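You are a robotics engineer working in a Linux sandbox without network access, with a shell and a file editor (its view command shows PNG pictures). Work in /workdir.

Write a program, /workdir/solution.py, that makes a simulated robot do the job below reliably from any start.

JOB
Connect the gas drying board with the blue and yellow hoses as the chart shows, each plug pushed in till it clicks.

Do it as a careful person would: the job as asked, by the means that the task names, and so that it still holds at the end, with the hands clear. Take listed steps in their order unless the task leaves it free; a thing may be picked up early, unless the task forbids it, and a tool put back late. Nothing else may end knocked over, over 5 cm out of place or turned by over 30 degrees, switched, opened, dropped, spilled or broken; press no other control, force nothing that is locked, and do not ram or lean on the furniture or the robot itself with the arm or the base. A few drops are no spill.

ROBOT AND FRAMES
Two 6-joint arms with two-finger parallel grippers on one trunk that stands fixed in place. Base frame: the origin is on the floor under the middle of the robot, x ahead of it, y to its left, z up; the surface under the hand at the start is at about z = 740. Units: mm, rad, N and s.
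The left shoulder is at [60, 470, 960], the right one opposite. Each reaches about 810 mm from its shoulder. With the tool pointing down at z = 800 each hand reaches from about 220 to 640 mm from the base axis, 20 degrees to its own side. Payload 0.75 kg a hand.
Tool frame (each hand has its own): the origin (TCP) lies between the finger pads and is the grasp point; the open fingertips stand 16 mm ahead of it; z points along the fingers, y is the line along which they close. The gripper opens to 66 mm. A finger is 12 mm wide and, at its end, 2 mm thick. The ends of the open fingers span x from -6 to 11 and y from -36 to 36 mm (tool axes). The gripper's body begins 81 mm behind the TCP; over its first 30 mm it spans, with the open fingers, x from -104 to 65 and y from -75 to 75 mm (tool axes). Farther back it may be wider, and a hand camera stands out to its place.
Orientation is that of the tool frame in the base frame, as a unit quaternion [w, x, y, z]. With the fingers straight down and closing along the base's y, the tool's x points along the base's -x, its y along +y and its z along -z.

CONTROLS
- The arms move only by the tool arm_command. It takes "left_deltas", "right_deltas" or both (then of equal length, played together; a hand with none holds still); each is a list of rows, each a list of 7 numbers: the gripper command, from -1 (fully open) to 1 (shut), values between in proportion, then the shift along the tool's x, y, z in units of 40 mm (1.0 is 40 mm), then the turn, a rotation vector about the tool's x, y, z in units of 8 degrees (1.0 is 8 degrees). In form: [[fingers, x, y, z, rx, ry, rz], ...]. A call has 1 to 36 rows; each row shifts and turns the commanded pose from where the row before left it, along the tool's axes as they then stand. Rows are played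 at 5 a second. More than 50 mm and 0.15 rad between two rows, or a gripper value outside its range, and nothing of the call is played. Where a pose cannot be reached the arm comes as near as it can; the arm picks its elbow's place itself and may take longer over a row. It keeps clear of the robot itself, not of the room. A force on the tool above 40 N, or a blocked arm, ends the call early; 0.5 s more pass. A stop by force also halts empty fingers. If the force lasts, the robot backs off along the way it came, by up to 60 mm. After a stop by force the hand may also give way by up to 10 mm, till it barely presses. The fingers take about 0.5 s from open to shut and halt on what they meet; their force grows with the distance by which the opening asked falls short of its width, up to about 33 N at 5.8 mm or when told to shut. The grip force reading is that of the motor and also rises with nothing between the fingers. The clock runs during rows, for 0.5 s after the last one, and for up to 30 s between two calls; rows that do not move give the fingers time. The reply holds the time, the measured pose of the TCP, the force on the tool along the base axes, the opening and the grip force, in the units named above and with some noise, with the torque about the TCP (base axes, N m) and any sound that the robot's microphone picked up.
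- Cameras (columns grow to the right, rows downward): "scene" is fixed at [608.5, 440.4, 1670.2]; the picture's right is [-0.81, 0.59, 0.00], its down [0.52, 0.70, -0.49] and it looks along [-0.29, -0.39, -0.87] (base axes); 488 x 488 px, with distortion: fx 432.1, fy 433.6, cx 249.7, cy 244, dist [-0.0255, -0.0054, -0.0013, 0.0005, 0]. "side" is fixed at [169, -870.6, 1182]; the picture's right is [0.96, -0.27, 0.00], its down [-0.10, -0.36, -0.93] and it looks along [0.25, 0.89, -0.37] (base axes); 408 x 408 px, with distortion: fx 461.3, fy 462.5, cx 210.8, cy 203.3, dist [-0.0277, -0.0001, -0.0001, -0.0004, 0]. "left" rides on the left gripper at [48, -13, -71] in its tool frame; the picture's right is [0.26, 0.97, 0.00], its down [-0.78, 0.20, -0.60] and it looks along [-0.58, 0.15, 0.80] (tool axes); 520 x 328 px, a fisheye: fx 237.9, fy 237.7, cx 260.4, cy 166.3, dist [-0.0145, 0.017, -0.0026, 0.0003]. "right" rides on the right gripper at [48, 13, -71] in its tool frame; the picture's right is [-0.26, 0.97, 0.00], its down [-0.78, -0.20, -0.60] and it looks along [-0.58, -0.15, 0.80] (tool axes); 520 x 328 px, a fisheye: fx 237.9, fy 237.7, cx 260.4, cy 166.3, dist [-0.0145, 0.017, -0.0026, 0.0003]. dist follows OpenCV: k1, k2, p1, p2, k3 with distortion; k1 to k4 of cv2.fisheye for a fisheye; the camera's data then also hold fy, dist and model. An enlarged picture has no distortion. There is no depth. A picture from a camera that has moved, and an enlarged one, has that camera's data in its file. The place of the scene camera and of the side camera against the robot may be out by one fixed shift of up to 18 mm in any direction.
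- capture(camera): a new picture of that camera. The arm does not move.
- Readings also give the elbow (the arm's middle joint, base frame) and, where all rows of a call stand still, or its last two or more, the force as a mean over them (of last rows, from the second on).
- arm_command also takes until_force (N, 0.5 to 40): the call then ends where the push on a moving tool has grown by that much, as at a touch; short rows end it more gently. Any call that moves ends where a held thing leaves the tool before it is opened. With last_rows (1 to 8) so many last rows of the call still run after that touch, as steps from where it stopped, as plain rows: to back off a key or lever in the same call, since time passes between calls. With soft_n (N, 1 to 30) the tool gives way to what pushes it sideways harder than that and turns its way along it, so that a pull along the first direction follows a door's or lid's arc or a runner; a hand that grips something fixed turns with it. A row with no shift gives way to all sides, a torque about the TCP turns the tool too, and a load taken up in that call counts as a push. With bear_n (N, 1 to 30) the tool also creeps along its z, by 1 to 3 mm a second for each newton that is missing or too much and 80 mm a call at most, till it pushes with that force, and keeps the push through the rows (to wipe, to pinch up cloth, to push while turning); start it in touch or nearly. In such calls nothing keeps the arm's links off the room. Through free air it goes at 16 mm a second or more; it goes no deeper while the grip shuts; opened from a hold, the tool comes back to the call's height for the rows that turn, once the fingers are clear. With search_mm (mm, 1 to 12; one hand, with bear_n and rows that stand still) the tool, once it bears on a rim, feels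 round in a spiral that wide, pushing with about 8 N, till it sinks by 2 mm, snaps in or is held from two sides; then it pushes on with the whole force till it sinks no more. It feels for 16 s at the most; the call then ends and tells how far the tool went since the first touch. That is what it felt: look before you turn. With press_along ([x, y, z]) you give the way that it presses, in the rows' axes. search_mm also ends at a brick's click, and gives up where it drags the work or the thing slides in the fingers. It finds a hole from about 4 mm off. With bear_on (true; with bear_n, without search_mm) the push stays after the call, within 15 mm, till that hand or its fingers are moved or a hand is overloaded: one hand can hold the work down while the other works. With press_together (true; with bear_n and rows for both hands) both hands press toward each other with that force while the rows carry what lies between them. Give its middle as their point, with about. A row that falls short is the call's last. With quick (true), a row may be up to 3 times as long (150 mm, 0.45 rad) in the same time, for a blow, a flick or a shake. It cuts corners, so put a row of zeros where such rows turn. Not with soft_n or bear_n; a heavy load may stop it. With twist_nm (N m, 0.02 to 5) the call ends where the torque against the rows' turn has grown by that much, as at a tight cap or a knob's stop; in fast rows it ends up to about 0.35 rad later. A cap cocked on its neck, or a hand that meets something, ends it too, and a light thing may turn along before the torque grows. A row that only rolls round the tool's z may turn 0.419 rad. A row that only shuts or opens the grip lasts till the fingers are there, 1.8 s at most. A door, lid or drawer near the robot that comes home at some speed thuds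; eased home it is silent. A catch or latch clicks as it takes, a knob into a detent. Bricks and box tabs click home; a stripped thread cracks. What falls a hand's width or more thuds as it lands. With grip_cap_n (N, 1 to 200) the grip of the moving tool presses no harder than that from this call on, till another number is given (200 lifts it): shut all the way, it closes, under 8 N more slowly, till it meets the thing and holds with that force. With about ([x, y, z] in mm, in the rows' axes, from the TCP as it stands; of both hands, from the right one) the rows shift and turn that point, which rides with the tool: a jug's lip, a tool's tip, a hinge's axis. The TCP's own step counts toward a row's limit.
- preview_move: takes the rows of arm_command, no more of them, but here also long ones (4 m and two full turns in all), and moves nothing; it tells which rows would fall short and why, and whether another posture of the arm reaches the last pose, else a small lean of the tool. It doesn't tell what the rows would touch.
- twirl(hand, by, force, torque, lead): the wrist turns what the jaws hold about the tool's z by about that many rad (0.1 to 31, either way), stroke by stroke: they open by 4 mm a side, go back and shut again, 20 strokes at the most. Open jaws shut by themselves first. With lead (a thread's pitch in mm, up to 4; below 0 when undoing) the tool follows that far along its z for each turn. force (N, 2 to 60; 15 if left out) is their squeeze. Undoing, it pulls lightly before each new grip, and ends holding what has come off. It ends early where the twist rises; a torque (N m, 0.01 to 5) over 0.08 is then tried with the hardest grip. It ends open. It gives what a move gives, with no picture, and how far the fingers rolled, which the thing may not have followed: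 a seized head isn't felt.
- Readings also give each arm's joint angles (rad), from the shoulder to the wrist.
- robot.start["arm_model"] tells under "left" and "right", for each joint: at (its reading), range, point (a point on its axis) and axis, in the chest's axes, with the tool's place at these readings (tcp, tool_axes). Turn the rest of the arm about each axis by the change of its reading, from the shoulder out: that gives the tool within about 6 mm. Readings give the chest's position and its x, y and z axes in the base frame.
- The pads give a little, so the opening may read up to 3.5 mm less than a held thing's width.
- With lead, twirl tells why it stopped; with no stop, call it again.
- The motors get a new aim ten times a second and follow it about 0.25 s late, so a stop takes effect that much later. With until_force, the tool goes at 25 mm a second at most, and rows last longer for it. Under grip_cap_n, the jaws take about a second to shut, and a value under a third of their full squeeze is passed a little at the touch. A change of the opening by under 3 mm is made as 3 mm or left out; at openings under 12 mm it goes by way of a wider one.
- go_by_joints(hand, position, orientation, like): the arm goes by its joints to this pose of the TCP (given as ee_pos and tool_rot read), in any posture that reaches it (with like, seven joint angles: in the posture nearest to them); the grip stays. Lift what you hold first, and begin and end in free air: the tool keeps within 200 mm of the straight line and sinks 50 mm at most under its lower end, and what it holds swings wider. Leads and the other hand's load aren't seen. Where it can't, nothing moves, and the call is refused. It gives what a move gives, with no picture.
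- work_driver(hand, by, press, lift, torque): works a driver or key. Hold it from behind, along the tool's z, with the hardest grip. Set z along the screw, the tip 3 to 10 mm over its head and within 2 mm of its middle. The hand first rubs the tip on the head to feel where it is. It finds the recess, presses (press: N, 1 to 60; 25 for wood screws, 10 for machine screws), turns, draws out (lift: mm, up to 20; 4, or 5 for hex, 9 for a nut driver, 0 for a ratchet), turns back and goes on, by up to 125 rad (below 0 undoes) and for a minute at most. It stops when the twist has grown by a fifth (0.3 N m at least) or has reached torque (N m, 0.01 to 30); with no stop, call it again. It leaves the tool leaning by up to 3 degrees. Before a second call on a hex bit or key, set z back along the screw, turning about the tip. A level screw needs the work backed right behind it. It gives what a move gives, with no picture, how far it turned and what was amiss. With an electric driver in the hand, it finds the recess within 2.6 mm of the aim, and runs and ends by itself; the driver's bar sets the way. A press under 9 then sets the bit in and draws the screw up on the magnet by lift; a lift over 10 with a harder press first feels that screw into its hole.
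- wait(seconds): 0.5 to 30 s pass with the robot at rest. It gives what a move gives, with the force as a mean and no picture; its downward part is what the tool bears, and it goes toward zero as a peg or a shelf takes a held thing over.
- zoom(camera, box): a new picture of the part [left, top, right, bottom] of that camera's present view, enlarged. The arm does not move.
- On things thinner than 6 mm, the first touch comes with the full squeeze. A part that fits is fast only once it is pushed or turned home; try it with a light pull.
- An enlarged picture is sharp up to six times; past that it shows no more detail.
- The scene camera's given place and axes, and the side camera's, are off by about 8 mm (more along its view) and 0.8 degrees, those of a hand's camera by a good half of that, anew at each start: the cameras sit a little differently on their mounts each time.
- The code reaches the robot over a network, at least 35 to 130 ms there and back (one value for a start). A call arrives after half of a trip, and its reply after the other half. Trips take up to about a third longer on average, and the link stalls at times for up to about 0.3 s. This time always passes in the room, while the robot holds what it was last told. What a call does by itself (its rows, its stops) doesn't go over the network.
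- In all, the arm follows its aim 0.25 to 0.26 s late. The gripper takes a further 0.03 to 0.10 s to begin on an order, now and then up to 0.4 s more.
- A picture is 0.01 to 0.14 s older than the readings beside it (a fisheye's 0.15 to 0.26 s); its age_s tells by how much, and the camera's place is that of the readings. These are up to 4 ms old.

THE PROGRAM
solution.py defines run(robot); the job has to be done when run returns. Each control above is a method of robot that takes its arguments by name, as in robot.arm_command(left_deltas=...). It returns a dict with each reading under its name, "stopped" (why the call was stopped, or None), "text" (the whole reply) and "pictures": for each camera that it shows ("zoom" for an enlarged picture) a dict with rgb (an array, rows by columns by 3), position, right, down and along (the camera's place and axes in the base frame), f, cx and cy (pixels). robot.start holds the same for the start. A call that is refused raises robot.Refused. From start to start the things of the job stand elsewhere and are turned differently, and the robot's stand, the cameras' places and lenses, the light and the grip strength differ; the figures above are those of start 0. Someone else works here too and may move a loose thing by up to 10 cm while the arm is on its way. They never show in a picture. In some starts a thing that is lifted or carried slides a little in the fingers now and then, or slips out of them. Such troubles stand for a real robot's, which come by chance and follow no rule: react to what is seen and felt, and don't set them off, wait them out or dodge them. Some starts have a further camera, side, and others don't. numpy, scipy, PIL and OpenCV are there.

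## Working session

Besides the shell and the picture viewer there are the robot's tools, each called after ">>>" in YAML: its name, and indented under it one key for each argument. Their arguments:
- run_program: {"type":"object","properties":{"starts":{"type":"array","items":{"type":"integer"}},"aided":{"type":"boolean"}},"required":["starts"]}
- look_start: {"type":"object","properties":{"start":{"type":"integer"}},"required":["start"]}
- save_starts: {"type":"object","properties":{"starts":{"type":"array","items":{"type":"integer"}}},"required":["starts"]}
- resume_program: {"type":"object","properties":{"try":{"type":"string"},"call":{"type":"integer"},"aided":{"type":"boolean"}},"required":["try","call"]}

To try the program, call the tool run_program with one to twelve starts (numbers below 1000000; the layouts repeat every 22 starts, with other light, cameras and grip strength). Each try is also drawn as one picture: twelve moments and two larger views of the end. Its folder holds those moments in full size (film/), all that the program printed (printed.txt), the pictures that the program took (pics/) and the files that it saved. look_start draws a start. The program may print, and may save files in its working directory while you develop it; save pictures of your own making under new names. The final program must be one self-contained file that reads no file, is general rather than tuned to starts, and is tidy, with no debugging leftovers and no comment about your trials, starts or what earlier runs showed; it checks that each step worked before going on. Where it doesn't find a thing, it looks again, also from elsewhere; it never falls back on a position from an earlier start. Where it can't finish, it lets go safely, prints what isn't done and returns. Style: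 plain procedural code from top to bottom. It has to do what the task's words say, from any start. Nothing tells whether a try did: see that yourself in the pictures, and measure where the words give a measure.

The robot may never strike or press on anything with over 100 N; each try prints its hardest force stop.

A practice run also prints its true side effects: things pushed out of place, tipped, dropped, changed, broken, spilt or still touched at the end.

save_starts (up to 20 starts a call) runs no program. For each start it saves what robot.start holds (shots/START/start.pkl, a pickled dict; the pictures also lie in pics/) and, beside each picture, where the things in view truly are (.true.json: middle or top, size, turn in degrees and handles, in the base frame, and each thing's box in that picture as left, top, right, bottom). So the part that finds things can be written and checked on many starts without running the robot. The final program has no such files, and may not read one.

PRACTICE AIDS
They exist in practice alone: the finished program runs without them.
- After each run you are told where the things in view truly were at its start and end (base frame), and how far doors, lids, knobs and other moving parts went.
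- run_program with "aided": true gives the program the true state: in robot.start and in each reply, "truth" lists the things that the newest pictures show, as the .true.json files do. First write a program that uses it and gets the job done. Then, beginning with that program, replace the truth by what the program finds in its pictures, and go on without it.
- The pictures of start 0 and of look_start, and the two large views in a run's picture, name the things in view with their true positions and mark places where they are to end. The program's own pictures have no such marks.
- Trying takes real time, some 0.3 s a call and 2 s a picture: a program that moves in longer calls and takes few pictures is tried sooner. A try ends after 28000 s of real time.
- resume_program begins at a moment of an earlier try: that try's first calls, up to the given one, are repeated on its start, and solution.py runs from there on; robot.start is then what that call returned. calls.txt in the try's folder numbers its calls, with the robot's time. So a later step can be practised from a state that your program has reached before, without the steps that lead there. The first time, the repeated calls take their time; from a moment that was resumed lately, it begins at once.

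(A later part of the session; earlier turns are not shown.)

```bash
cd /workdir; cat src/90_job.py; cat src/00_head.py
```

```text
# ---------------------------------------------------------------- the job

# The chart's hoses, those at the back and in the middle first.
CHART = [
    ("blue", "SILICA OUT", "SIEVE IN"),
    ("yellow", "CARBON OUT", "OUTLET CELL"),
    ("yellow", "AIR B", "CARBON IN"),
    ("blue", "METER OUT", "SILICA IN"),
    ("blue", "AIR A", "METER IN"),
    ("blue", "SIEVE OUT", "FILTER IN"),
    ("blue", "FILTER OUT", "OUTLET OVEN"),
]
TOO_HARD = 1.7


def effort(hand, socket):
    """How hard it is for a hand to fill a socket."""
    ways = socket_approaches(hand, socket)
    return ways[0][0] if ways else 9.0


def first_move(sockets):
    """The hand that plugs in first where both hold the hose, and its socket."""
    own = dict(zip(HANDS, sorted(sockets, key=lambda socket: -SOCKETS[socket][1])))
    for hand in HANDS:
        if effort(hand, own[hand]) > TOO_HARD:
            return OTHER[hand], own[hand]
    lower = min(HANDS, key=lambda hand: pose_now(hand)[0][2])
    return lower, own[lower]


def fetch_hose(robot, colour, sockets):
    """Take a hose of this colour from the table by one of its plugs; tells whether one was found."""
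    near = "left" if sum(SOCKETS[socket][1] for socket in sockets) >= 0 else "right"
    awkward = []
    for (ahead, aside), hand in itertools.product(((40, 320), (-70, 280), (150, 300), (40, 450)), (near, OTHER[near])):
        park(robot, OTHER[hand])
        choices = []
        for plug in look_over_hoses(robot, hand, colour, ahead, aside):
            grasps = table_grasps(hand, plug)
            if grasps:
                choices.append((grasps[0][0] + abs(plug[0][0] - 450) / 1000 + misses_at(plug), plug))
            else:
                awkward.append(plug)
        if choices:
            plug = min(choices, key=lambda choice: choice[0])[1]
            if not pick_up(robot, hand, plug, colour):
                WORLD["missed"].append(plug[0])
            return True
    return move_hose(robot, awkward, 0) or clear_board(robot, colour)


def held_high(hand, place, azimuth):
    """Joint angles that have the held plug upright at or near a place, and from about this azimuth."""
    return reach(hand, *upright(ARM[hand]["held"], place + TIP, easy_azimuth(hand, place, azimuth)))


def take_other_end(robot, holder, colour, variant):
    """Hold a hose up so that its other plug hangs between the arms, and take that with the free hand.

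    A variant of -1 or 1 lifts it to one side and turns it, for a hose that catches or a plug that hangs badly.
    """
    catcher, board = OTHER[holder], WORLD["board"][0]
    inward = -SIDE[holder] * (45 + 20 * variant) * DEG
    park(robot, catcher)
    position, frame = pose_now(holder)
    middle = np.array([np.clip(board[0] - 20, 340, 455), board[1] / 2 + SIDE[holder] * 20, TABLE_Z + 485])
    over = position - 60 * unit(frame[:, 2] * [1, 1, 0]) * off_the_board(position)
    over = np.array([np.clip(over[0], board[0] - 10, board[0] + 40), over[1] + 70 * variant, TABLE_Z + 390])
    hoist = [raised(holder, 140), reach(holder, over, frame), held_high(holder, over + 95 * UP, inward)]
    if follow(robot, holder, (hoist if position[2] < over[2] else []) + [held_high(holder, middle, inward)]):
        position, frame = pose_now(holder)
        catch(robot, catcher, position + 45 * unit(frame[:, 2] * [1, 1, 0]) - 240 * UP, colour)


def carry(robot, hand, socket):
    """Bring the held plug over a socket, with the other hand beside it if that holds the hose too.

    Gives the azimuth from which the socket is to be filled, or None.
    """
    other, place, held = OTHER[hand], socket_place(socket), ARM[hand]["held"]
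    ways = socket_approaches(hand, socket, held)
    if not ways:
        return None
    azimuth, height = ways[0][1], tip_now(hand)[2] - place[2]
    lift = {hand: raised(hand, 215)}
    over = {hand: reach(hand, *upright(held, np.r_[place[:2], TABLE_Z + 190], azimuth))}
    low = {hand: reach(hand, *upright(held, place + 40 * UP, azimuth))}
    if holds_plug(other):
        beside = place + about_z(azimuth) @ [-10, SIDE[other] * 130, 0]
        beside[2], facing = max(place[2] + 130, TABLE_Z + 215), azimuth - SIDE[other] * 70 * DEG
        low[other] = over[other] = held_high(other, beside, facing)
        if pose_now(other)[0][2] > pose_now(hand)[0][2] + 180:
            over[other] = held_high(other, np.r_[beside[:2], TABLE_Z + 340], facing)
        elif pose_now(hand)[0][2] > pose_now(other)[0][2] + 180:
            over[hand] = reach(hand, *upright(held, np.r_[place[:2], TABLE_Z + 320], azimuth))
    else:
        park(robot, other)
    there = np.linalg.norm((tip_now(hand) - place)[:2]) < 25 and height < 60
    return azimuth if go(robot, *([low] if there else [lift, over, low]), speed=22) else None


def fill(robot, hand, socket):
    """Plug the held plug into a socket and leave it there; tells whether it clicked."""
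    azimuth = carry(robot, hand, socket)
    if azimuth is None or not plug_in(robot, hand, socket, azimuth):
        return False
    WORLD["plugged"].append(socket)
    draw_back(robot, hand)
    park(robot, hand)
    return True


def take_out(robot, hand, socket, depth):
    """Take the plug that stands this deep in a socket out of it; tells whether it came."""
    ways = socket_approaches(hand, socket)
    if not ways:
        return False
    position, frame = upright(GRIP, socket_place(socket) + depth * UP, ways[0][1])
    if not holds_plug(OTHER[hand]):
        park(robot, OTHER[hand])
    set_opening(hand, 27)
    if not come_down_to(robot, hand, position - 70 * frame[:, 2], frame):
        return False
    for _ in range(3):
        place = take_standing(robot, hand, socket, depth, ways[0][1])
        if place is not None and draw_out(robot, hand, place):
            return True
        draw_back(robot, hand)
    return False


def hand_over(robot, giver, sockets):
    """Stand a hose's free plug loosely in an empty socket, for the other hand to take; tells whether it stands."""
    taker, anchor = OTHER[giver], next(socket for socket in sockets if socket in WORLD["plugged"])
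    spare = min((socket for socket in SOCKETS if socket not in WORLD["plugged"]),
                key=lambda socket: effort(giver, socket) + effort(taker, socket)
                + 3 * ramp(np.linalg.norm(SOCKETS[socket] - SOCKETS[anchor]), 130, 230) + SOCKETS[socket][0] / 150)
    note("spare", spare)
    azimuth = carry(robot, giver, spare)
    place = None if azimuth is None else set_in(robot, giver, spare, azimuth)
    if place is None:
        return False
    bear(robot, giver, place, -UP, GENTLY, STANDING)
    depth = (tip_now(giver) - place)[2]
    if depth > STANDING + 1:
        return False
    WORLD["standing"] = taker, spare, depth
    draw_back(robot, giver)
    return True


def let_go(robot, anchored):
    """Empty and park the hands: a hose that is plugged in at one end is left hanging, a loose one is laid down."""
    for hand in sorted(HANDS, key=lambda hand: (holds_plug(hand), pose_now(hand)[0][2])):
        if holds_plug(hand) and (anchored or holds_plug(OTHER[hand])):
            draw_back(robot, hand)
        elif holds_plug(hand):
            lay_down(robot, hand)
        park(robot, hand)


def connect(robot, colour, sockets):
    """Take whatever step is next until a hose joins these two sockets, or nothing more helps; tells which."""
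    variants, lifted, failures, stops = itertools.cycle((0, -1, 1)), False, 0, WORLD["stops"]
    for _ in range(30):
        empty = [socket for socket in sockets if socket not in WORLD["plugged"]]
        holders = [hand for hand in HANDS if holds_plug(hand)]
        note("-----", empty, holders)
        if not empty or WORLD["stops"] > stops + 6:
            break
        if WORLD["standing"]:
            take_out(robot, *WORLD["standing"])
            WORLD["standing"] = None
        elif not holders and len(empty) == 1:
            seated = next(socket for socket in sockets if socket not in empty)
            if take_out(robot, min(HANDS, key=lambda hand: effort(hand, seated)), seated, HOME):
                WORLD["plugged"].remove(seated)
        elif not holders and lifted:
            clear_board(robot, colour)
        elif not holders:
            if not fetch_hose(robot, colour, sockets):
                break
        elif len(holders) < len(empty):
            take_other_end(robot, holders[0], colour, next(variants))
        else:
            hand, socket = first_move(empty) if len(holders) == 2 else (holders[0], empty[0])
            in_reach = len(holders) == 2 or effort(hand, socket) <= TOO_HARD
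            worked = fill(robot, hand, socket) if in_reach else hand_over(robot, hand, sockets)
            failures = 0 if worked else failures + 1
            if failures == 5:
                # The plug may sit badly in the fingers, so it is let go and taken afresh.
                draw_back(robot, hand)
                failures = 0
        lifted = bool(holders)
    let_go(robot, any(socket in WORLD["plugged"] for socket in sockets))
    return all(socket in WORLD["plugged"] for socket in sockets)


def undone():
    """The chart's hoses that are not yet in at both ends."""
    return [(colour, sockets) for colour, *sockets in CHART if not set(sockets) <= set(WORLD["plugged"])]


def colour_over(view, board, socket, colour):
    """The share of a seated plug's body that shows this colour; board is the board's pose in the camera."""
    middle, axis = apply(board, SOCKETS[socket] + HOME * UP - TIP), board[1][:, 2]
    spots = 0.8 * PLUG_PATTERN[:15]
    pixels = project(view, middle + spots[:, :1] * axis + spots[:, 1:2] * unit(np.cross(axis, middle)))
    return sample(colour_map(view["rgb"], colour), pixels[None]).mean()


def inspect(robot):
    """Look at the board, and count a socket as empty again where no picture shows its plug."""
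    sights = look_over_board(robot)
    for colour, *sockets in CHART:
        for socket in set(sockets) & set(WORLD["plugged"]):
            shares = [colour_over(view, board, socket, colour) for view, board in sights]
            note("seen", socket, np.array(shares))
            if len(shares) > 2 and max(shares) < 0.4:
                WORLD["plugged"].remove(socket)


def connect_all(robot):
    """Go through the hoses that are not yet in, and inspect the board; tells whether its place is still known."""
    hoses = undone()
    # No empty socket is left for passing the last hose from hand to hand, so both hands have to reach it well.
    if effort("left", "FILTER OUT") > effort("right", "METER IN"):
        hoses.sort(key=lambda hose: "METER IN" in hose[1])
    for colour, sockets in hoses:
        note("=====", colour, sockets)
        if not connect(robot, colour, sockets) and not survey(robot):
            return False
        snap(robot)
    inspect(robot)
    return True


def run(robot):
    WORLD.update(plugged=[], missed=[], redone=[], standing=None, clicks=0, stops=0)
    read_arms(robot)
    for hand in HANDS:
        reset_command(robot, hand, ARM[hand]["read"])
    if survey(robot) and connect_all(robot) and undone():
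        connect_all(robot)
    let_go(robot, False)
    for colour, sockets in undone():
        print(f"Not done: the {colour} hose from {sockets[0]} to {sockets[1]}.")
"""Connect the gas drying board with its seven hoses.

Units are mm, rad and N, in the robot's base frame unless a name says otherwise.
"""

import contextlib
import itertools

import cv2
import numpy as np
from scipy import ndimage
from scipy.optimize import least_squares, nnls
from scipy.spatial.transform import Rotation

HANDS = ("left", "right")
SIDE = {"left": 1, "right": -1}
OTHER = {"left": "right", "right": "left"}
UP = np.array([0.0, 0.0, 1.0])
DEG = np.pi / 180
TABLE_Z = 740.0
JOINTS = [0, 1, 3, 4, 5, 6]
FULL_OPENING = 66.0

ARM = {}
WORLD = {}
```

```bash
cd /workdir; cat src/10_arm.py
```

```text
# ---------------------------------------------------------------- geometry


def unit(v):
    v = np.asarray(v, float)
    return v / np.maximum(np.linalg.norm(v, axis=-1, keepdims=True), 1e-12)


def turn(rotvec):
    return cv2.Rodrigues(np.asarray(rotvec, float))[0]


def rotvec_of(frame):
    return Rotation.from_matrix(frame).as_rotvec()


def about_z(angle):
    c, s = np.cos(angle), np.sin(angle)
    return np.array([[c, -s, 0], [s, c, 0], [0, 0, 1]])


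def about_y(angle):
    c, s = np.cos(angle), np.sin(angle)
    return np.array([[c, 0, s], [0, 1, 0], [-s, 0, c]])


def heading(azimuth):
    return np.array([np.cos(azimuth), np.sin(azimuth), 0.0])


def azimuth_of(v):
    return np.arctan2(v[1], v[0])


def tool_frame(azimuth, tilt):
    """Fingers leaning from straight down toward the azimuth; a positive tilt has the camera below."""
    return about_z(azimuth) @ about_y(np.pi - tilt)


# ---------------------------------------------------------------- kinematics


def picture_axes(picture):
    u, _, v = np.linalg.svd(np.array([picture["right"], picture["down"], picture["along"]]).T)
    return u @ v


def read_arms(robot):
    start = robot.start
    for hand in HANDS:
        model = start["arm_model"][hand]
        points, at = np.array(model["point"]), np.array(model["at"])[JOINTS]
        sense = np.sign(model["axis"][0][2])
        upper = points[3] - points[1]
        ARM[hand] = {
            "shoulder": points[1] + np.round(start["chest position"]),
            "sense": sense,
            "upper": np.linalg.norm(upper),
            "crank": np.arctan2(upper @ heading(sense * at[0]), upper[2]) - at[1],
            "fore": np.linalg.norm(points[5] - points[3]),
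            "tool": np.linalg.norm(model["tcp"] - points[5]),
            "limits": np.array(model["range"])[JOINTS],
            "errors": np.zeros(len(ERROR_SPREAD)),
            "command": at,
            "slack": np.zeros(6),
            "grip": -1.0,
            "seatings": [],
        }
        position, frame = forward(hand, at)
        picture = start["pictures"][hand]
        ARM[hand]["mount"] = frame.T @ (picture["position"] - position), frame.T @ picture_axes(picture)
        ARM[hand]["seat"] = ARM[hand]["mount"]
    take_readings(start)
    for hand in HANDS:
        ARM[hand]["lens"] = make_view(hand, start["pictures"][hand])


def chain(hand, q):
    """Elbow, wrist, the forearm's frame and the tool's frame at these joint angles."""
    arm = ARM[hand]
    plane = about_z(arm["sense"] * q[0])
    elbow = arm["shoulder"] + arm["upper"] * (plane @ about_y(q[1] + arm["crank"]))[:, 2]
    fore = plane @ about_y(q[1] + q[2])
    frame = fore @ about_z(arm["sense"] * q[3]) @ about_y(q[4]) @ about_z(arm["sense"] * q[5])
    return elbow, elbow + arm["fore"] * fore[:, 2], fore, frame


def forward(hand, q):
    _, wrist, _, frame = chain(hand, q)
    return wrist + ARM[hand]["tool"] * frame[:, 2], frame


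def arm_angles(hand, wrist):
    """The first three joint angles for this place of the wrist, or None out of reach."""
    arm = ARM[hand]
    offset, upper, fore = wrist - arm["shoulder"], arm["upper"], arm["fore"]
    cosine = (offset @ offset - upper ** 2 - fore ** 2) / (2 * upper * fore)
    if abs(cosine) > 1:
        return None
    bend = np.arccos(cosine)
    lean = np.arctan2(np.hypot(offset[0], offset[1]), offset[2])
    lean -= np.arctan2(fore * np.sin(bend), upper + fore * cosine)
    return np.array([arm["sense"] * azimuth_of(offset), lean - arm["crank"], bend + arm["crank"]])


def inverse(hand, position, frame):
    """Joint angles, with the wrist bent forward, for a pose of the tool, or None out of reach."""
    arm = ARM[hand]
    first = arm_angles(hand, position - arm["tool"] * frame[:, 2])
    if first is None:
        return None
    m = (about_z(arm["sense"] * first[0]) @ about_y(first[1] + first[2])).T @ frame
    q = np.r_[first, arm["sense"] * np.arctan2(m[1, 2], m[0, 2]), np.arccos(np.clip(m[2, 2], -1, 1)),
              arm["sense"] * np.arctan2(m[2, 1], -m[2, 0])]
    inside = (q > arm["limits"][:, 0] + 0.08) & (q < arm["limits"][:, 1] - 0.08)
    return q if inside.all() else None


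# What the readings don't tell: each joint's zero, its sag under gravity, and the camera's seat.
ERROR_SPREAD = np.r_[0.02, 0.012, 0.012, 0.05, 0.03, 0.06, np.full(5, 0.001), np.full(3, 0.7), np.full(3, 0.006)]
# The hand's centre of mass, from the wrist, in tool axes.
HAND_MASS = np.array([-12.0, 0, 90])


def joint_lines(hand, q):
    """Each joint's axis, and a point on it."""
    arm = ARM[hand]
    elbow, wrist, fore, frame = chain(hand, q)
    pitch = (fore @ about_z(arm["sense"] * q[3]))[:, 1]
    axes = [arm["sense"] * UP, fore[:, 1], fore[:, 1], arm["sense"] * fore[:, 2], pitch, arm["sense"] * frame[:, 2]]
    return np.array(axes), np.array([arm["shoulder"], arm["shoulder"], elbow, wrist, wrist, wrist])


def gravity_load(hand, q):
    """Roughly the torque (N m) with which the arm's weight turns each joint."""
    axes, points = joint_lines(hand, q)
    frame = chain(hand, q)[3]
    masses = np.array([(points[1] + points[2]) / 2, (points[2] + points[3]) / 2, points[3] + frame @ HAND_MASS])
    carried = np.array([[0, 0, 0], [8, 7, 10], [0, 7, 10], [0, 0, 10], [0, 0, 10], [0, 0, 10]]) / 1000
    arms = carried @ masses - carried.sum(axis=1)[:, None] * points
    return axes[:, 1] * arms[:, 0] - axes[:, 0] * arms[:, 1]


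def true_angles(hand, q, errors=None):
    errors = ARM[hand]["errors"] if errors is None else errors
    return q + errors[:6] + np.r_[0, errors[6:11]] * gravity_load(hand, q)


def true_mount(hand, errors=None):
    errors = ARM[hand]["errors"] if errors is None else errors
    return compose(ARM[hand]["seat"], nudge(errors[11:17]))


def read_angles(hand, q):
    """What the joints read when they truly stand at q."""
    guess = q
    for _ in range(3):
        guess = guess + q - true_angles(hand, guess)
    return guess


def take_readings(reply):
    WORLD["clicks"] += "snap" in str(reply.get("heard"))
    for hand in HANDS:
        if hand + "_joint angles" in reply:
            q = np.array(reply[hand + "_joint angles"])[JOINTS]
            position, (axes, points) = forward(hand, q)[0], joint_lines(hand, q)
            rounding = np.linalg.pinv(np.cross(axes, position - points).T) @ (reply[hand + "_ee_pos"] - position)
            ARM[hand]["read"] = q + np.clip(rounding, -0.001, 0.001)
            ARM[hand]["width"] = reply[hand + "_width"]
            ARM[hand]["force"] = np.array(reply.get(hand + "_mean force", reply[hand + "_wrist_force"]))
    return reply


def angles_now(hand):
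    return true_angles(hand, ARM[hand]["read"])


def pose_now(hand):
    return forward(hand, angles_now(hand))


# ---------------------------------------------------------------- motion


def rows_along(hand, path):
    """Rows of arm_command that take the commanded pose through these joint readings."""
    position, frame = forward(hand, ARM[hand]["command"])
    rows = []
    for q in path:
        next_position, next_frame = forward(hand, q)
        shift = frame.T @ (next_position - position) / 40
        spin = rotvec_of(frame.T @ next_frame) / (8 * DEG)
        rows.append([ARM[hand]["grip"]] + shift.tolist() + spin.tolist())
        position, frame = next_position, next_frame
    return rows


# A joint follows its command by about this angle, so on turning back it first sticks for twice as much.
STICKING = np.array([4, 13, 7, 6, 5, 6]) / 1000


def reset_command(robot, hand, q):
    """Go to these joint readings by the joints, which makes the commanded pose known again."""
    position, frame = forward(hand, q)
    quaternion = np.roll(Rotation.from_matrix(frame).as_quat(), 1)
    with contextlib.suppress(robot.Refused):
        take_readings(robot.go_by_joints(hand=hand, position=position.tolist(), orientation=quaternion.tolist(),
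                                         like=np.insert(q, 2, 0).tolist()))
    ARM[hand]["command"] = q


def play(robot, paths, rest=1):
    """Play paths of commanded joint angles, of equal length for both hands; tells whether they ran to the end."""
    paths = {hand: list(path) + [path[-1]] * rest for hand, path in paths.items()}
    length = len(next(iter(paths.values())))
    for first in range(0, length, 36):
        parts = {hand: path[first:first + 36] for hand, path in paths.items()}
        try:
            reply = robot.arm_command(**{hand + "_deltas": rows_along(hand, part) for hand, part in parts.items()})
        except robot.Refused:
            note("REFUSED")
            return False
        take_readings(reply)
        cut_short = reply["stopped"] or "out of reach" in reply["text"]
        for hand, part in parts.items():
            arm = ARM[hand]
            for q in [arm["read"]] if cut_short else part:
                arm["slack"], arm["command"] = np.clip(arm["slack"] + q - arm["command"], -STICKING, STICKING), q
        if cut_short:
            note("STOPPED", reply["stopped"] or "short")
            WORLD["stops"] += 1
            if len(parts) > 1 or "commanded pose is now the measured" not in reply["text"]:
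                for hand in parts:
                    reset_command(robot, hand, ARM[hand]["read"])
            return False
    return True


def between(hand, start, goal, share):
    """Joint angles on the way: the tool's point goes straight and the wrist joints turn evenly."""
    q = start + share * (goal - start)
    position = (1 - share) * forward(hand, start)[0] + share * forward(hand, goal)[0]
    for _ in range(8):
        here = forward(hand, q)[0]
        miss = position - here
        if miss @ miss < 0.01:
            break
        slopes = np.array([forward(hand, q + 1e-4 * np.eye(6)[j])[0] - here for j in range(3)]).T / 1e-4
        q[:3] += np.linalg.solve(slopes.T @ slopes + 400 * np.eye(3), slopes.T @ miss)
    return q


def rows_needed(hand, path, speed):
    """How much longer than one row the largest step of this path is."""
    poses = [forward(hand, q) for q in path]
    shift = max(np.linalg.norm(a[0] - b[0]) for a, b in zip(poses, poses[1:]))
    spin = max(np.linalg.norm(rotvec_of(a[1].T @ b[1])) for a, b in zip(poses, poses[1:]))
    return max(shift / speed, spin / min(0.135, speed / 200), np.abs(np.diff(path, axis=0)).max() / 0.17)


def leg(starts, goals, speed):
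    """Paths of equal length from the starts to the goals, easing in and out."""
    count = 2
    while True:
        even = np.linspace(0, 1, count + 1)
        shares = 0.5 * even + 0.25 * (1 - np.cos(np.pi * even))
        paths = {hand: [between(hand, starts[hand], goals.get(hand, starts[hand]), s) for s in shares]
                 for hand in starts}
        excess = max(rows_needed(hand, path, speed) for hand, path in paths.items())
        if excess <= 1:
            return {hand: path[1:] for hand, path in paths.items()}
        count = int(np.ceil(count * excess))


def go(robot, *waypoints, speed=35, rest=1):
    """Move through waypoints, each a dict of true joint angles by hand."""
    hands = {hand for goals in waypoints for hand in goals}
    paths = {hand: [ARM[hand]["command"]] for hand in hands}
    for goals in waypoints:
        goals = {hand: read_angles(hand, q) for hand, q in goals.items()}
        for hand, path in leg({hand: paths[hand][-1] for hand in hands}, goals, speed).items():
            paths[hand] += path
    return play(robot, {hand: path[1:] for hand, path in paths.items()}, rest)


def follow(robot, hand, angles, speed=22):
    """Move one hand through a list of true joint angles."""
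    return go(robot, *[{hand: q} for q in angles], speed=speed)


def set_opening(hand, width):
    ARM[hand]["grip"] = float(1 - 2 * width / FULL_OPENING)


def grip(robot, hand, width):
    set_opening(hand, width)
    return play(robot, {hand: [ARM[hand]["command"]]}, rest=3)


def jacobian(hand, point):
    """How a point that rides with the tool shifts, and how the tool turns, with each joint."""
    axes, points = joint_lines(hand, angles_now(hand))
    return np.r_[np.cross(axes, point - points).T, axes.T]


def line_up(robot, hand, pose, direction, run_up=15.0):
    """Arrive at a pose with every joint turning the way it has to for going on in this direction."""
    arm = ARM[hand]
    goal, behind = inverse(hand, *pose), inverse(hand, pose[0] - run_up * direction, pose[1])
    if goal is None or behind is None:
        return False
    arm["way"] = np.where(goal < behind, -1, 1)
    arm["sag"] = np.clip(arm["command"] - arm["read"] - arm["slack"], -0.035, 0.035)
    swing = arm["way"] * np.maximum(np.abs(goal - behind) + STICKING, 3 * STICKING)
    ahead = read_angles(hand, goal) + arm["sag"] + arm["way"] * STICKING
    start = leg({hand: arm["command"]}, {hand: ahead - swing}, 25)[hand]
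    return play(robot, {hand: start + [ahead - share * swing for share in (1, 0.65, 0.35, 0.12, 0)]})


def fine_step(hand, point, shift, spin, direction, strictness=0.4):
    """Joint steps, none of them backward, that shift a point; it matters less along the direction."""
    weights = np.zeros((6, 6))
    weights[:3, :3] = np.eye(3) - (1 - strictness) * np.outer(direction, direction)
    weights[3:, 3:] = 25 * np.eye(3)
    slopes = weights @ jacobian(hand, point) * ARM[hand]["way"]
    return ARM[hand]["way"] * nnls(np.r_[slopes, 6 * np.eye(6)], np.r_[weights @ np.r_[shift, spin], np.zeros(6)])[0]


def sideways(shift, direction):
    return np.linalg.norm(shift - (shift @ direction) * direction)


def step_on(robot, hand, step, rows, rest=1):
    """Add a step to the commanded joint angles, in more than so many rows."""
    count = int(max(rows, np.abs(step).max() / 0.04)) + 1
    return play(robot, {hand: ARM[hand]["command"] + np.outer(np.arange(1, count + 1) / count, step)}, rest)


# A force against the tool's way that is more than the joints' friction.
BLOCKED = 19.0


def steer(robot, hand, point, goal, frame, direction, tolerance):
    """Bring a point of the tool to a goal a little way on in the direction; gives how far aside it ends."""
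    fresh_starts = 2
    for attempt in range(9):
        tool = pose_now(hand)
        here = apply(tool, point)
        shift = goal - here
        aside, ahead = sideways(shift, direction), shift @ direction
        if attempt == 8 or (aside < tolerance and ahead < 1.5):
            break
        step = fine_step(hand, here, shift, rotvec_of(frame @ tool[1].T), direction)
        left_over = sideways(shift - jacobian(hand, here)[:3] @ step, direction)
        if left_over > 1.6 * tolerance and fresh_starts and (ahead < 7 or left_over > 2.5):
            fresh_starts -= 1
            note("fresh start", shift, left_over)
            moved_on = line_up(robot, hand, (goal - 5 * direction - frame @ point, frame), direction, 8)
        elif ahead < -1 or np.abs(step).max() < 4e-4:
            break
        else:
            moved_on = step_on(robot, hand, 0.85 * step, np.linalg.norm(shift) / 5)
        if not moved_on or ARM[hand]["force"] @ direction < -BLOCKED:
            note("blocked", ARM[hand]["force"])
            return np.inf
    return aside


def advance(robot, hand, point, direction, distance):
    """Go on straight in the direction; the soft joints give way to what the tool meets."""
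    step = fine_step(hand, apply(pose_now(hand), point), distance * direction, np.zeros(3), direction, 1)
    return step_on(robot, hand, step, distance / 2.5, rest=3)
```

```bash
cd /workdir; cat src/40_plug.py src/70_pick.py; cat t54.py
```

```text
# ---------------------------------------------------------------- plugs

# Plug axes: origin in the middle of the coloured body, z from the nose toward the hose.
PLUG = [(-26.05, 1.75), (-24.05, 3.0), (-13.05, 3.0), (-13.05, 5.9), (-12.0, 6.93), (12.0, 6.93), (13.05, 5.9),
        (13.05, 4.45), (23.05, 2.9)]
PLUG_RIMS = [PLUG[k] for k in (0, 3, 5, 6, 8)]
TIP = np.array([0, 0, -26.0])
PLUG_RADIUS = 7.0
# Places along and across a plug, and how much its colour there speaks for it.
PLUG_PATTERN = np.array(
    [(a, b, 1 / 15) for a in (-11, -5.5, 0, 5.5, 11) for b in (-4.5, 0, 4.5)]
    + [(a, b, -0.08) for a in (-9, 0, 9) for b in (-10, 10)]
    + [(a, b, -0.08) for a in (-18.5, 18.5) for b in (-5.5, 5.5)]
    + [(a, 0, -0.06) for a in (-20, -24, -31)]
    + [(a, 0, 0.05) for a in (27, 30, 33)])
BRASS_PATTERN = np.array([(a, 0, 0.08) for a in (17, 20)] + [(a, 0, -0.06) for a in (-18, -21, -24)])


def frame_along(axis, across):
    """The frame with this z axis and its x axis nearest to the direction across."""
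    z = unit(axis)
    y = unit(np.cross(z, across))
    return np.array([np.cross(y, z), y, z]).T


def colour_map(rgb, colour):
    red, blue = tints(rgb)
    if colour == "blue":
        return ramp(blue - red, 0.3, 0.6) * ramp(blue, 0.05, 0.2) * ramp(-red, 0.05, 0.2)
    if colour == "brass":
        return ramp(-blue, 0.35, 0.6) * ramp(red, 0.05, 0.15)
    return ramp(-blue, 0.6, 1.0) * ramp(-red, -0.55, -0.4)


def plug_outline(eye):
    return turned_outline(PLUG, PLUG_RIMS, eye, 0.7)


def value_at(view, image, points):
    """Values of a map of the picture at points that are given in the camera's axes."""
    pixels = project(view, points)
    return ndimage.map_coordinates(image, [pixels[..., 1], pixels[..., 0]], order=1)


def plug_scores(view, colour, middles, axes):
    """For each axis and each middle, how much the picture looks as if a plug were there."""
    to_camera = invert(camera_of(view))
    seen, scores = apply(to_camera, middles)[:, None], np.zeros((len(axes), len(middles)))
    for image, spots in ((colour_map(view["rgb"], colour), PLUG_PATTERN),
                         (colour_map(view["rgb"], "brass"), BRASS_PATTERN)):
        for row, axis in zip(scores, axes @ to_camera[1].T):
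            points = seen + spots[:, :1] * axis + spots[:, 1:2] * unit(np.cross(axis, seen))
            row += value_at(view, image, points) @ spots[:, 2]
    return scores


def plug_guesses(view, colour, middles, axes, least):
    """Of all these middles and axes, the pairs at which a plug seems to be, the likeliest first."""
    seen = apply(invert(camera_of(view)), middles)
    coloured = value_at(view, colour_map(view["rgb"], colour), seen) > 0.3
    middles, seen = middles[coloured], seen[coloured]
    scores = plug_scores(view, colour, middles, axes)
    scores, best, rays, guesses = scores.max(axis=0), scores.argmax(axis=0), unit(seen), []
    while len(scores) and scores.max() > least and len(guesses) < 12:
        k = scores.argmax()
        guesses.append((middles[k], axes[best[k]]))
        scores[np.linalg.norm(rays - rays[k], axis=1) * np.linalg.norm(seen[k]) < 12] = 0
    return guesses


def fit_plug(views, plug, spread, spans):
    """Fit a plug's pose to pictures; spread tells how far it may shift along its axes and turn about its x and y."""
    seen = {id(view): compose(invert(camera_of(view)), plug) for view in views}
    x, _, share = fit_outline(views, plug_outline, lambda view, x: compose(seen[id(view)], nudge(np.r_[x, 0])),
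                              np.array(spread, float), spans)
    return compose(plug, nudge(np.r_[x, 0])), share


def plugs_on_table(view, colour, around, extent):
    """Poses of the plugs of this colour that lie within the extent of a place, each with its x axis up."""
    xs, ys = [np.arange(around[k] - extent[k], around[k] + extent[k], 1.5) for k in (0, 1)]
    middles = np.stack(np.broadcast_arrays(xs[:, None], ys, TABLE_Z + PLUG_RADIUS), axis=-1).reshape(-1, 3)
    axes = np.array([heading(angle * DEG) for angle in range(0, 360, 10)])
    plugs = []
    for middle, axis in plug_guesses(view, colour, middles, axes, 0.75):
        scale = view["focal"][0] / np.linalg.norm(middle - camera_of(view)[0])
        spans = np.geomspace(max(2.5 * scale, 2.5), 2, 4)
        plugs.append(fit_plug([view], (middle, frame_along(axis, UP)), (1.5, 3, 3, 0.15, 0.03), spans)[0])
    return plugs


def fallen_plugs(views, colour):
    """Poses of the plugs of this colour that lie loose on or near the board, from pictures from several sides."""
    grid = np.mgrid[-170:170:3, -200:201:3, 7:125:3].reshape(3, -1).T
    for socket in WORLD["plugged"]:
        grid = grid[np.linalg.norm((grid - SOCKETS[socket] - 10 * UP) * [1, 1, 0.4], axis=1) > 12]
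    middles = apply(WORLD["board"], grid)
    votes = [value_at(view, cv2.erode(colour_map(view["rgb"], colour), np.ones((3, 3))),
                      apply(invert(camera_of(view)), middles)) for view in views]
    middles = middles[np.mean(votes, axis=0) > 0.45]
    axes = np.array([about_z(azimuth) @ about_y(tilt)[:, 2] for tilt in np.arange(10, 180, 20) * DEG
                     for azimuth in np.arange(0, 2 * np.pi, 0.35 / np.sin(tilt))])
    scores = np.mean([np.maximum(plug_scores(view, colour, middles, axes), 0) for view in views], axis=0)
    scores, best, plugs = scores.max(axis=0), scores.argmax(axis=0), []
    while len(scores) and scores.max() > 0.62:
        k = scores.argmax()
        guess = middles[k], frame_along(axes[best[k]], UP)
        plug, share = fit_plug(views, guess, (3, 3, 3, 0.2, 0.2), (5, 4, 3, 2, 2))
        if share > 0.33:
            note("fallen", apply(invert(WORLD["board"]), plug[0]), plug[1][:, 2], scores[k], share)
            plugs.append(plug)
        scores[np.linalg.norm(middles - middles[k], axis=1) < 20] = 0
    return plugs


# ---------------------------------------------------------------- taking plugs

# A held plug points 55 degrees from the fingers toward the camera, which then sees its nose.
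GRIP_TILT = 55 * DEG
GRIP_AXIS = -np.array([np.sin(GRIP_TILT), 0, np.cos(GRIP_TILT)])
GRIP = np.array([2.0, 0, 8.5]) - 3 * GRIP_AXIS, frame_along(GRIP_AXIS, [0, 0, -1])


def grasp_pose(middle, axis, across):
    """The tool's pose for holding a plug, with the hand on the side that across points to."""
    return compose((middle, frame_along(axis, across)), invert(GRIP))


def table_grasps(hand, plug):
    """Ways to take a lying plug as (cost, twist, lean), the straightest first."""
    grasps = []
    for twist, lean in itertools.product(np.arange(-30, 31, 5) * DEG, repeat=2):
        position, frame = table_grasp(plug, twist, lean)
        low, high = posture(hand, position, frame), posture(hand, position + 70 * UP, frame)
        if low is not None and high is not None and room_left(hand, low) > 0:
            grasps.append((np.hypot(twist, 0.8 * lean), twist, lean))
    return sorted(grasps)


def table_grasp(plug, twist, lean):
    axis = heading(azimuth_of(plug[1][:, 2]) + twist)
    return grasp_pose(plug[0], axis, turn(lean * axis) @ UP)


def see_again(robot, hand, plug, colour, extent):
    """The plug of this colour that lies nearest to where one was seen, or None."""
    view = look_at(robot, hand, plug[0], 0.45)
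    found = plugs_on_table(view, colour, plug[0], (extent, extent))
    return min(found, key=lambda pose: np.linalg.norm(pose[0] - plug[0]), default=None)


def misses_at(plug):
    """How often a plug could not be taken from this place."""
    return sum(np.linalg.norm(plug[0] - place) < 15 for place in WORLD["missed"])


def holds_plug(hand):
    return 10.5 < ARM[hand]["width"] < 15.5


def close_on_plug(robot, hand, opening):
    """Shut the fingers, and open them again unless a plug is between them."""
    grip(robot, hand, 0)
    ARM[hand]["held"] = GRIP
    note("closed", hand, ARM[hand]["width"])
    if not holds_plug(hand):
        grip(robot, hand, opening)
    return holds_plug(hand)


def pick_up(robot, hand, plug, colour):
    """Take a plug from the table; tells whether it is in the fingers."""
    set_opening(hand, 32)
    for height, extent in ((65, 30), (22, 12)):
        grasps = table_grasps(hand, plug)
        if not grasps:
            return False
        _, twist, lean = grasps[0]
        position, frame = table_grasp(plug, twist, lean)
        if height > 50:
            arrived = go(robot, {hand: reach(hand, position + height * UP, frame)})
        else:
            arrived = line_up(robot, hand, (position + height * UP, frame), -UP)
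        plug = see_again(robot, hand, plug, colour, extent) if arrived else None
        if plug is None:
            return False
    set_opening(hand, 22 + 22 * abs(np.sin(twist)))
    if steer(robot, hand, GRIP[0], plug[0] + 10 * UP, table_grasp(plug, twist, lean)[1], -UP, 0.9) > 3:
        return False
    # Where the hand leans, its lower finger meets the table sooner.
    lowest = plug[0][2] + 0.3 + PLUG_RADIUS * abs(np.sin(lean))
    advance(robot, hand, GRIP[0], -UP, apply(pose_now(hand), GRIP[0])[2] - lowest)
    note("down", apply(pose_now(hand), GRIP[0]) - plug[0], ARM[hand]["force"])
    if not close_on_plug(robot, hand, 27):
        return False
    position, frame = pose_now(hand)
    go(robot, {hand: reach(hand, position + 35 * UP, frame)}, speed=12)
    see_held(robot, hand)
    return holds_plug(hand)


def held_outline(eye):
    """A plug's outline without the flanks that the fingers touch."""
    edges = plug_outline(eye)
    return edges[(np.hypot(edges[:, 0], edges[:, 1]) < 6.5) | (np.abs(edges[:, 2] - 1.4) > 10.4)]


def fit_held(view):
    """Find how the plug sits in the fingers; tells whether it was seen there."""
    hand = view["hand"]
    last = compose(invert(true_mount(hand)), ARM[hand]["held"])
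    shifts = np.array([(x, y, z) for x in range(-6, 7, 2) for y in (-0.5, 0, 0.5) for z in np.arange(-12, 12.1, 0.4)])
    best = (0, last)
    for lean in np.arange(-30, 31, 6) * DEG:
        pose = last[0], last[1] @ about_y(lean)
        edges = moved(held_outline(invert(pose)[0]), pose)
        pixels = project(view, edges[:, None, :3] + shifts @ last[1].T)
        scores = edge_strength(view, pixels, edge_pixels(view, edges)[1][:, None])[0].mean(axis=0)
        scores *= 1 - 0.3 * abs(lean) - 0.01 * np.linalg.norm(shifts, axis=1)
        if scores.max() > best[0]:
            best = scores.max(), (pose[0] + last[1] @ shifts[scores.argmax()], pose[1])
    x, _, share = fit_outline([view], held_outline, lambda _, x: compose(best[1], nudge(np.r_[x, 0])),
                              np.array([2, 0.6, 2, 0.015, 0.07]), (4, 3, 2.5, 2, 2))
    unmoved = fit_outline([view], held_outline, lambda *_: last, np.ones(1), (2,))[2]
    # Where a hose hides part of the plug, only a clearly better fit shows that it has slid.
    if share > np.clip(unmoved + 0.1, 0.35, 0.62):
        ARM[hand]["held"] = compose(true_mount(hand), best[1], nudge(np.r_[x, 0]))
    note("held", hand, share, unmoved, *in_grip(hand))
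    return max(share, unmoved) > 0.35


def see_held(robot, hand):
    return holds_plug(hand) and fit_held(look_at(robot, hand, apply(pose_now(hand), GRIP[0]), 0.45))


def hanging_plug(view, colour, around, extent):
    """The pose of the plug that hangs within the extent of a place, with its x axis toward the camera, or None."""
    eye = camera_of(view)[0]
    back, distance = heading(azimuth_of(eye - around)), np.linalg.norm(eye - around)
    line = np.arange(-extent, extent + 1, 1.5)
    depths = np.linspace(-extent, extent, 2 * int(np.ceil(extent / distance / 0.1)) + 1)
    middles = around + np.array(list(itertools.product(depths, line, line))) @ np.array([back, np.cross(UP, back), UP])
    axes = np.array([turn(lean * DEG * back) @ UP for lean in range(-64, 65, 8)])
    guesses = plug_guesses(view, colour, middles, axes, 0.7)[:3]
    if not guesses:
        return None
    spans = np.geomspace(max(2.5 * view["focal"][0] / distance, 2.5), 2, 5)

    def best_fit(starts, scales):
        fits = [fit_plug([view], (eye + scale * (middle - eye), frame_along(axis, back)),
                         (0.06 * distance, 3, 3, 0.15, 0.15), spans) for middle, axis in starts for scale in scales]
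        fits = [(plug, share * (np.linalg.norm(plug[0] - around) < 1.3 * extent + 20)) for plug, share in fits]
        return max(fits, key=lambda fit: fit[1])

    starts = [(around, UP)] + [(middle, lean) for middle, axis in guesses for lean in (axis, UP)]
    plug, share = best_fit(starts, (0.76, 0.84, 0.92, 1, 1.1))
    if share < 0.65:
        # On a kinked hose the plug also leans toward the camera or away from it.
        starts = [(middle, turn(lean * unit(np.cross(axis, middle - eye))) @ axis)
                  for middle, axis in [(plug[0], plug[1][:, 2]), *guesses[:2]] for lean in (-0.6, -0.3, 0, 0.3, 0.6)]
        plug, share = best_fit(starts, (0.85, 1, 1.15))
        plug, share = best_fit([(plug[0], plug[1][:, 2])], (0.95, 1, 1.05))
    note("hanging", len(guesses), 0, share, plug[0], plug[1][:, 2])
    return plug if share > 0.45 else None


def hanging_grasp(hand, plug, azimuth):
    """The tool's pose for taking a hanging plug; the fingers put right some of what it leans to their sides."""
    ahead, aside, up = about_z(-azimuth) @ plug[1][:, 2]
    aside -= np.clip(aside, -0.3, 0.3)
    for share in np.linspace(1, 0, 6):
        position, frame = grasp_pose(plug[0], about_z(azimuth) @ [share * ahead, share * aside, up], -heading(azimuth))
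        ends = [posture(hand, position - back * heading(azimuth), frame) for back in (0, 65)]
        if all(q is not None and room_left(hand, q) > 0 for q in ends):
            break
    return position, frame


def easy_azimuth(hand, place, wanted):
    """The azimuth nearest to the wanted one from which the hand comes easily to an upright plug."""
    def cost(azimuth):
        ends = [posture(hand, *upright(GRIP, place + TIP - back * heading(azimuth), azimuth)) for back in (0, 70)]
        if any(q is None for q in ends):
            return np.inf
        return abs(azimuth - wanted) + 4 * max(0.65 - min(q[4] for q in ends), 0)

    return min([wanted, *np.arange(-100, 101, 5) * DEG], key=cost)


def find_hanging(robot, hand, place, colour, azimuth):
    """Look for a plug that hangs near a place, from a little higher and then from elsewhere."""
    set_opening(hand, FULL_OPENING)
    for back, aside, higher in ((110, 0, 30), (130, 45, 50), (130, -45, 20)):
        tip = place + TIP - back * heading(azimuth) + aside * heading(azimuth + np.pi / 2) + higher * UP
        if not go(robot, {hand: reach(hand, *upright(GRIP, tip, azimuth))}) or not holds_plug(OTHER[hand]):
            break
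        plug = hanging_plug(look_at(robot, hand, place, 0.55), colour, place, 75)
        if plug is not None:
            return plug
    return None


def close_in(robot, hand, plug, colour, azimuth):
    """Come up to a hanging plug until two looks at it agree; gives its pose, or None."""
    set_opening(hand, 36)
    for back, extent in ((50, 24), (20, 14), (20, 14), (20, 14)):
        position, frame = hanging_grasp(hand, plug, azimuth)
        if not line_up(robot, hand, (position - back * heading(azimuth), frame), heading(azimuth)):
            break
        last, plug = plug, hanging_plug(look_at(robot, hand, plug[0], 0.45), colour, plug[0], extent)
        if plug is None or (back < 30 and np.linalg.norm(plug[0] - last[0]) < 5):
            return plug
    return None


def catch(robot, hand, place, colour):
    """Take the plug that hangs near this place; tells whether it is in the fingers."""
    azimuth = easy_azimuth(hand, place, -SIDE[hand] * 30 * DEG)
    plug = find_hanging(robot, hand, place, colour, azimuth)
    plug = plug and close_in(robot, hand, plug, colour, azimuth)
    if plug is None:
        return False
    if steer(robot, hand, GRIP[0], plug[0], hanging_grasp(hand, plug, azimuth)[1], heading(azimuth), 1.3) > 4:
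        return False
    if close_on_plug(robot, hand, 36):
        see_held(robot, hand)
    return holds_plug(hand)


"""crop round a socket in all later hand pictures, with the seated outline; and fit the plug's height"""
import rp,numpy as np,sys,cv2,lg
from mont import mont
run,sock=sys.argv[1],sys.argv[2]; ims=[];lab=[]
def hook(G):
    sb=G['sight_board']; G['note']=lambda *a:None
    def f(view):
        b=sb(view)
        if b is not None and sock in G['WORLD']['plugged']:
            S=G['SOCKETS'][sock]; pl=G['compose'](b,(S+G['HOME']*G['UP']-G['TIP'],np.eye(3)))
            px=G['project'](view,pl[0])
            if G['in_picture'](view,px,30):
                p,sh=G['fit_plug']([view],G['compose'](G['camera_of'](view),pl),(1,1,3,.05,.05),(5,4,3,2,2))
                d=G['compose'](G['invert'](G['compose'](G['camera_of'](view),pl)),p)
                print(G['R'].i,d[0],G['rotvec_of'](d[1]),round(sh,2))
                sc=view['focal'][0]/np.linalg.norm(pl[0]); h=int(32*sc)
                im=lg.draw(G,view,None,scale=1,gamma=.7); im=cv2.getRectSubPix(im,(2*h,2*h),tuple(map(float,px)))
                ims.append(cv2.resize(im,(300,300),interpolation=cv2.INTER_CUBIC)); lab.append(str(G['R'].i))
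        return b
    G['sight_board']=f
rp.replay(run,hook=hook); mont(ims,'v/a.png',5,1,lab)
```

```bash
cd /workdir; ls runs | tail -40; cat rp.py; cat src/30_board.py; cat e13.py
```

```text
032_start13
032_start15
032_start9
033_start13
033_start15
033_start9
034_start68
034_start73
034_start79
034_start81
034_start83
034_start85
035_start14
035_start15
035_start47
036_start100
036_start101
036_start102
036_start103
036_start104
036_start105
036_start106
036_start107
036_start108
036_start109
036_start110
036_start111
037_start100
038_start112
038_start113
038_start114
038_start115
038_start116
038_start117
038_start118
038_start119
038_start120
038_start121
038_start122
038_start130
"""replay a run through a program; hook(G) may patch; returns G"""
import lg, numpy as np
np.set_printoptions(precision=2,suppress=True,linewidth=200)
def replay(run,prog=None,upto=None,hook=None):
    if prog is None:
        G={}; s=open(f'/workdir/runs/{run}/solution.py').read(); s=s[:s.index('# ---- dev only')]; exec(compile(s,'SOL','exec'),G)
    else: G=lg.src(open(prog).read()+open('/workdir/dbg0.py').read() if prog else open('/workdir/dbg0.py').read())
    R=lg.Replay(run,upto); G['R']=R
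    class N:
        n=property(lambda s:R.i)
    G['WORLD']['rec']=N()
    if hook: hook(G)
    try: G['run'](R)
    except lg.End as e: print(e)
    return G
# ---------------------------------------------------------------- the board

# Board axes: x toward the chart, y to the left, z up from the table, origin between the front sockets.
FRONT_TOP, REAR_TOP, REAR_ROW = 49.3, 104.1, 90.0
MODULES = {
    "AIR": ((0.0, 135.0, FRONT_TOP), ("A", "B")),
    "METER": ((0.0, 45.0, FRONT_TOP), ("IN", "OUT")),
    "FILTER": ((0.0, -45.0, FRONT_TOP), ("IN", "OUT")),
    "OUTLET": ((0.0, -135.0, FRONT_TOP), ("OVEN", "CELL")),
    "SILICA": ((REAR_ROW, 100.0, REAR_TOP), ("IN", "OUT")),
    "CARBON": ((REAR_ROW, 0.0, REAR_TOP), ("IN", "OUT")),
    "SIEVE": ((REAR_ROW, -100.0, REAR_TOP), ("IN", "OUT")),
}
SOCKETS = {name + " " + port: np.array(top) + [0, side * 17.0, 0]
           for name, (top, ports) in MODULES.items() for port, side in zip(ports, (1, -1))}
RING = [(-8.3, 9.15), (-0.85, 9.15)]
RING_RIMS = [RING[1], (0.2, 3.42)]
TOWER = [(9.0, 27.6), (19.6, 27.6), (19.6, 23.05), (80.0, 23.05)]


def module_block(name):
    """The low and the high corner of a module's block."""
    x, y, z = MODULES[name][0]
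    return np.array([[x - 39.9, y - 32.85, 9.0 if z < REAR_TOP else 80.0], [x + 15.7, y + 32.85, z - 8.3]])


def module_outline(name, eye):
    top, ports = MODULES[name]
    step = max(0.8, np.linalg.norm(eye - top) / 130)
    edges = [block_outline(*module_block(name), 2.8, eye, 2.5 * step)]
    if eye[2] > top[2] + 5:
        for socket in (SOCKETS[name + " " + port] for port in ports):
            edges.append(moved(turned_outline(RING, RING_RIMS, eye - socket, step), (socket, np.eye(3))))
    if top[2] == REAR_TOP and eye[2] < REAR_TOP + 30:
        foot = np.array([top[0] - 12.2, top[1], 0])
        edges.append(moved(turned_outline(TOWER, TOWER[0:3:2], eye - foot, 3 * step), (foot, np.eye(3))))
    return np.vstack(edges)


def board_outline(eye):
    return np.vstack([module_outline(name, eye) for name in MODULES])


def top_view(view, height, xs, ys):
    """The picture laid flat on a level plane: rows along the base's x, columns along its y."""
    grid = np.stack(np.broadcast_arrays(xs[:, None], ys[None, :], height), axis=-1)
    return sample(view["rgb"], project(view, apply(invert(camera_of(view)), grid)))


def board_guesses(view):
    """Poses of the board at which the front modules' colours lie in their row, nearest to the robot first."""
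    xs, ys = np.arange(220.0, 720, 3), np.arange(-420.0, 480, 3)
    red, blue = tints(top_view(view, TABLE_Z + FRONT_TOP - 8, xs, ys))
    colours = {
        "AIR": ramp(red, 0.6, 1.0) * ramp(blue, -0.5, -0.25),
        "METER": ramp(-red, 0.1, 0.3) * ramp(blue, -0.35, -0.2) * ramp(-blue, -0.3, -0.1),
        "FILTER": ramp(red, 0.1, 0.25) * ramp(blue, 0.1, 0.3),
        "OUTLET": ramp(-red, 0.1, 0.3) * ramp(-blue, 0.2, 0.35),
    }
    colours = {name: cv2.GaussianBlur(map_.astype(np.float32), (0, 0), 5) for name, map_ in colours.items()}
    yaws, scores = np.arange(-45, 46, 2) * DEG, []
    for yaw in yaws:
        shifts = {name: about_z(yaw) @ (np.array(MODULES[name][0]) + [-14, 0, 0]) / 3 for name in colours}
        parts = [ndimage.shift(colours[name], -shifts[name][:2], order=1) for name in colours]
        scores.append(np.prod(np.array(parts) + 0.01, axis=0) ** 0.25)
    scores = np.array(scores)
    peaks = np.argwhere((scores == ndimage.maximum_filter(scores, (len(yaws), 25, 25))) & (scores > 0.15))
    return [(np.array([xs[i], ys[j], TABLE_Z]), about_z(yaws[k])) for k, i, j in sorted(peaks, key=lambda p: p[1])]


def match_modules(view, guess, spread, slack):
    """The nudge in the camera's axes that best agrees with where each module, taken by itself, is seen."""
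    x = np.zeros(6)
    for span_mm in (slack, max(0.35 * slack, 1.5)):
        pose = compose(nudge(x), guess)
        points, found, weights = [], [], []
        for name, (top, _) in MODULES.items():
            middle = apply(pose, np.array(top))
            if middle[2] > 30 and in_picture(view, project(view, middle), -20):
                span = np.clip(span_mm * view["focal"][0] / np.linalg.norm(middle), 3, 45)
                shift, score = best_shift(view, moved(module_outline(name, invert(pose)[0]), pose), span)
                points.append(top)
                found.append(project(view, middle) + shift)
                weights.append(ramp(score, 0.15, 0.4))
        if not points:
            break

        def misses(x):
            pixels = project(view, apply(compose(nudge(x), guess), np.array(points)))
            return np.r_[((pixels - found) * np.array(weights)[:, None]).ravel() / 1.5, x / spread]

        for scale in (10, 2):
            x = least_squares(misses, x, x_scale=spread, loss="cauchy", f_scale=scale).x
    return x


def fit_board(view, board, slack, lean):
    """The board's pose in the camera, where the camera may be out by slack (mm) and lean (rad).

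    Gives that pose, the information on a nudge of it, and the share of the outline that was found.
    """
    guess, spread = compose(invert(camera_of(view)), board), np.repeat([slack, lean], 3)
    x, information, share = fit_outline([view], board_outline, lambda _, x: compose(nudge(x), guess), spread,
                                        (4, 3, 2.5, 2), match_modules(view, guess, spread, slack))
    return compose(nudge(x), guess), information, share



def snap(robot,cams=('scene',)):
    for c in cams:
        if c in robot.start['pictures']: robot.capture(camera=c)
```

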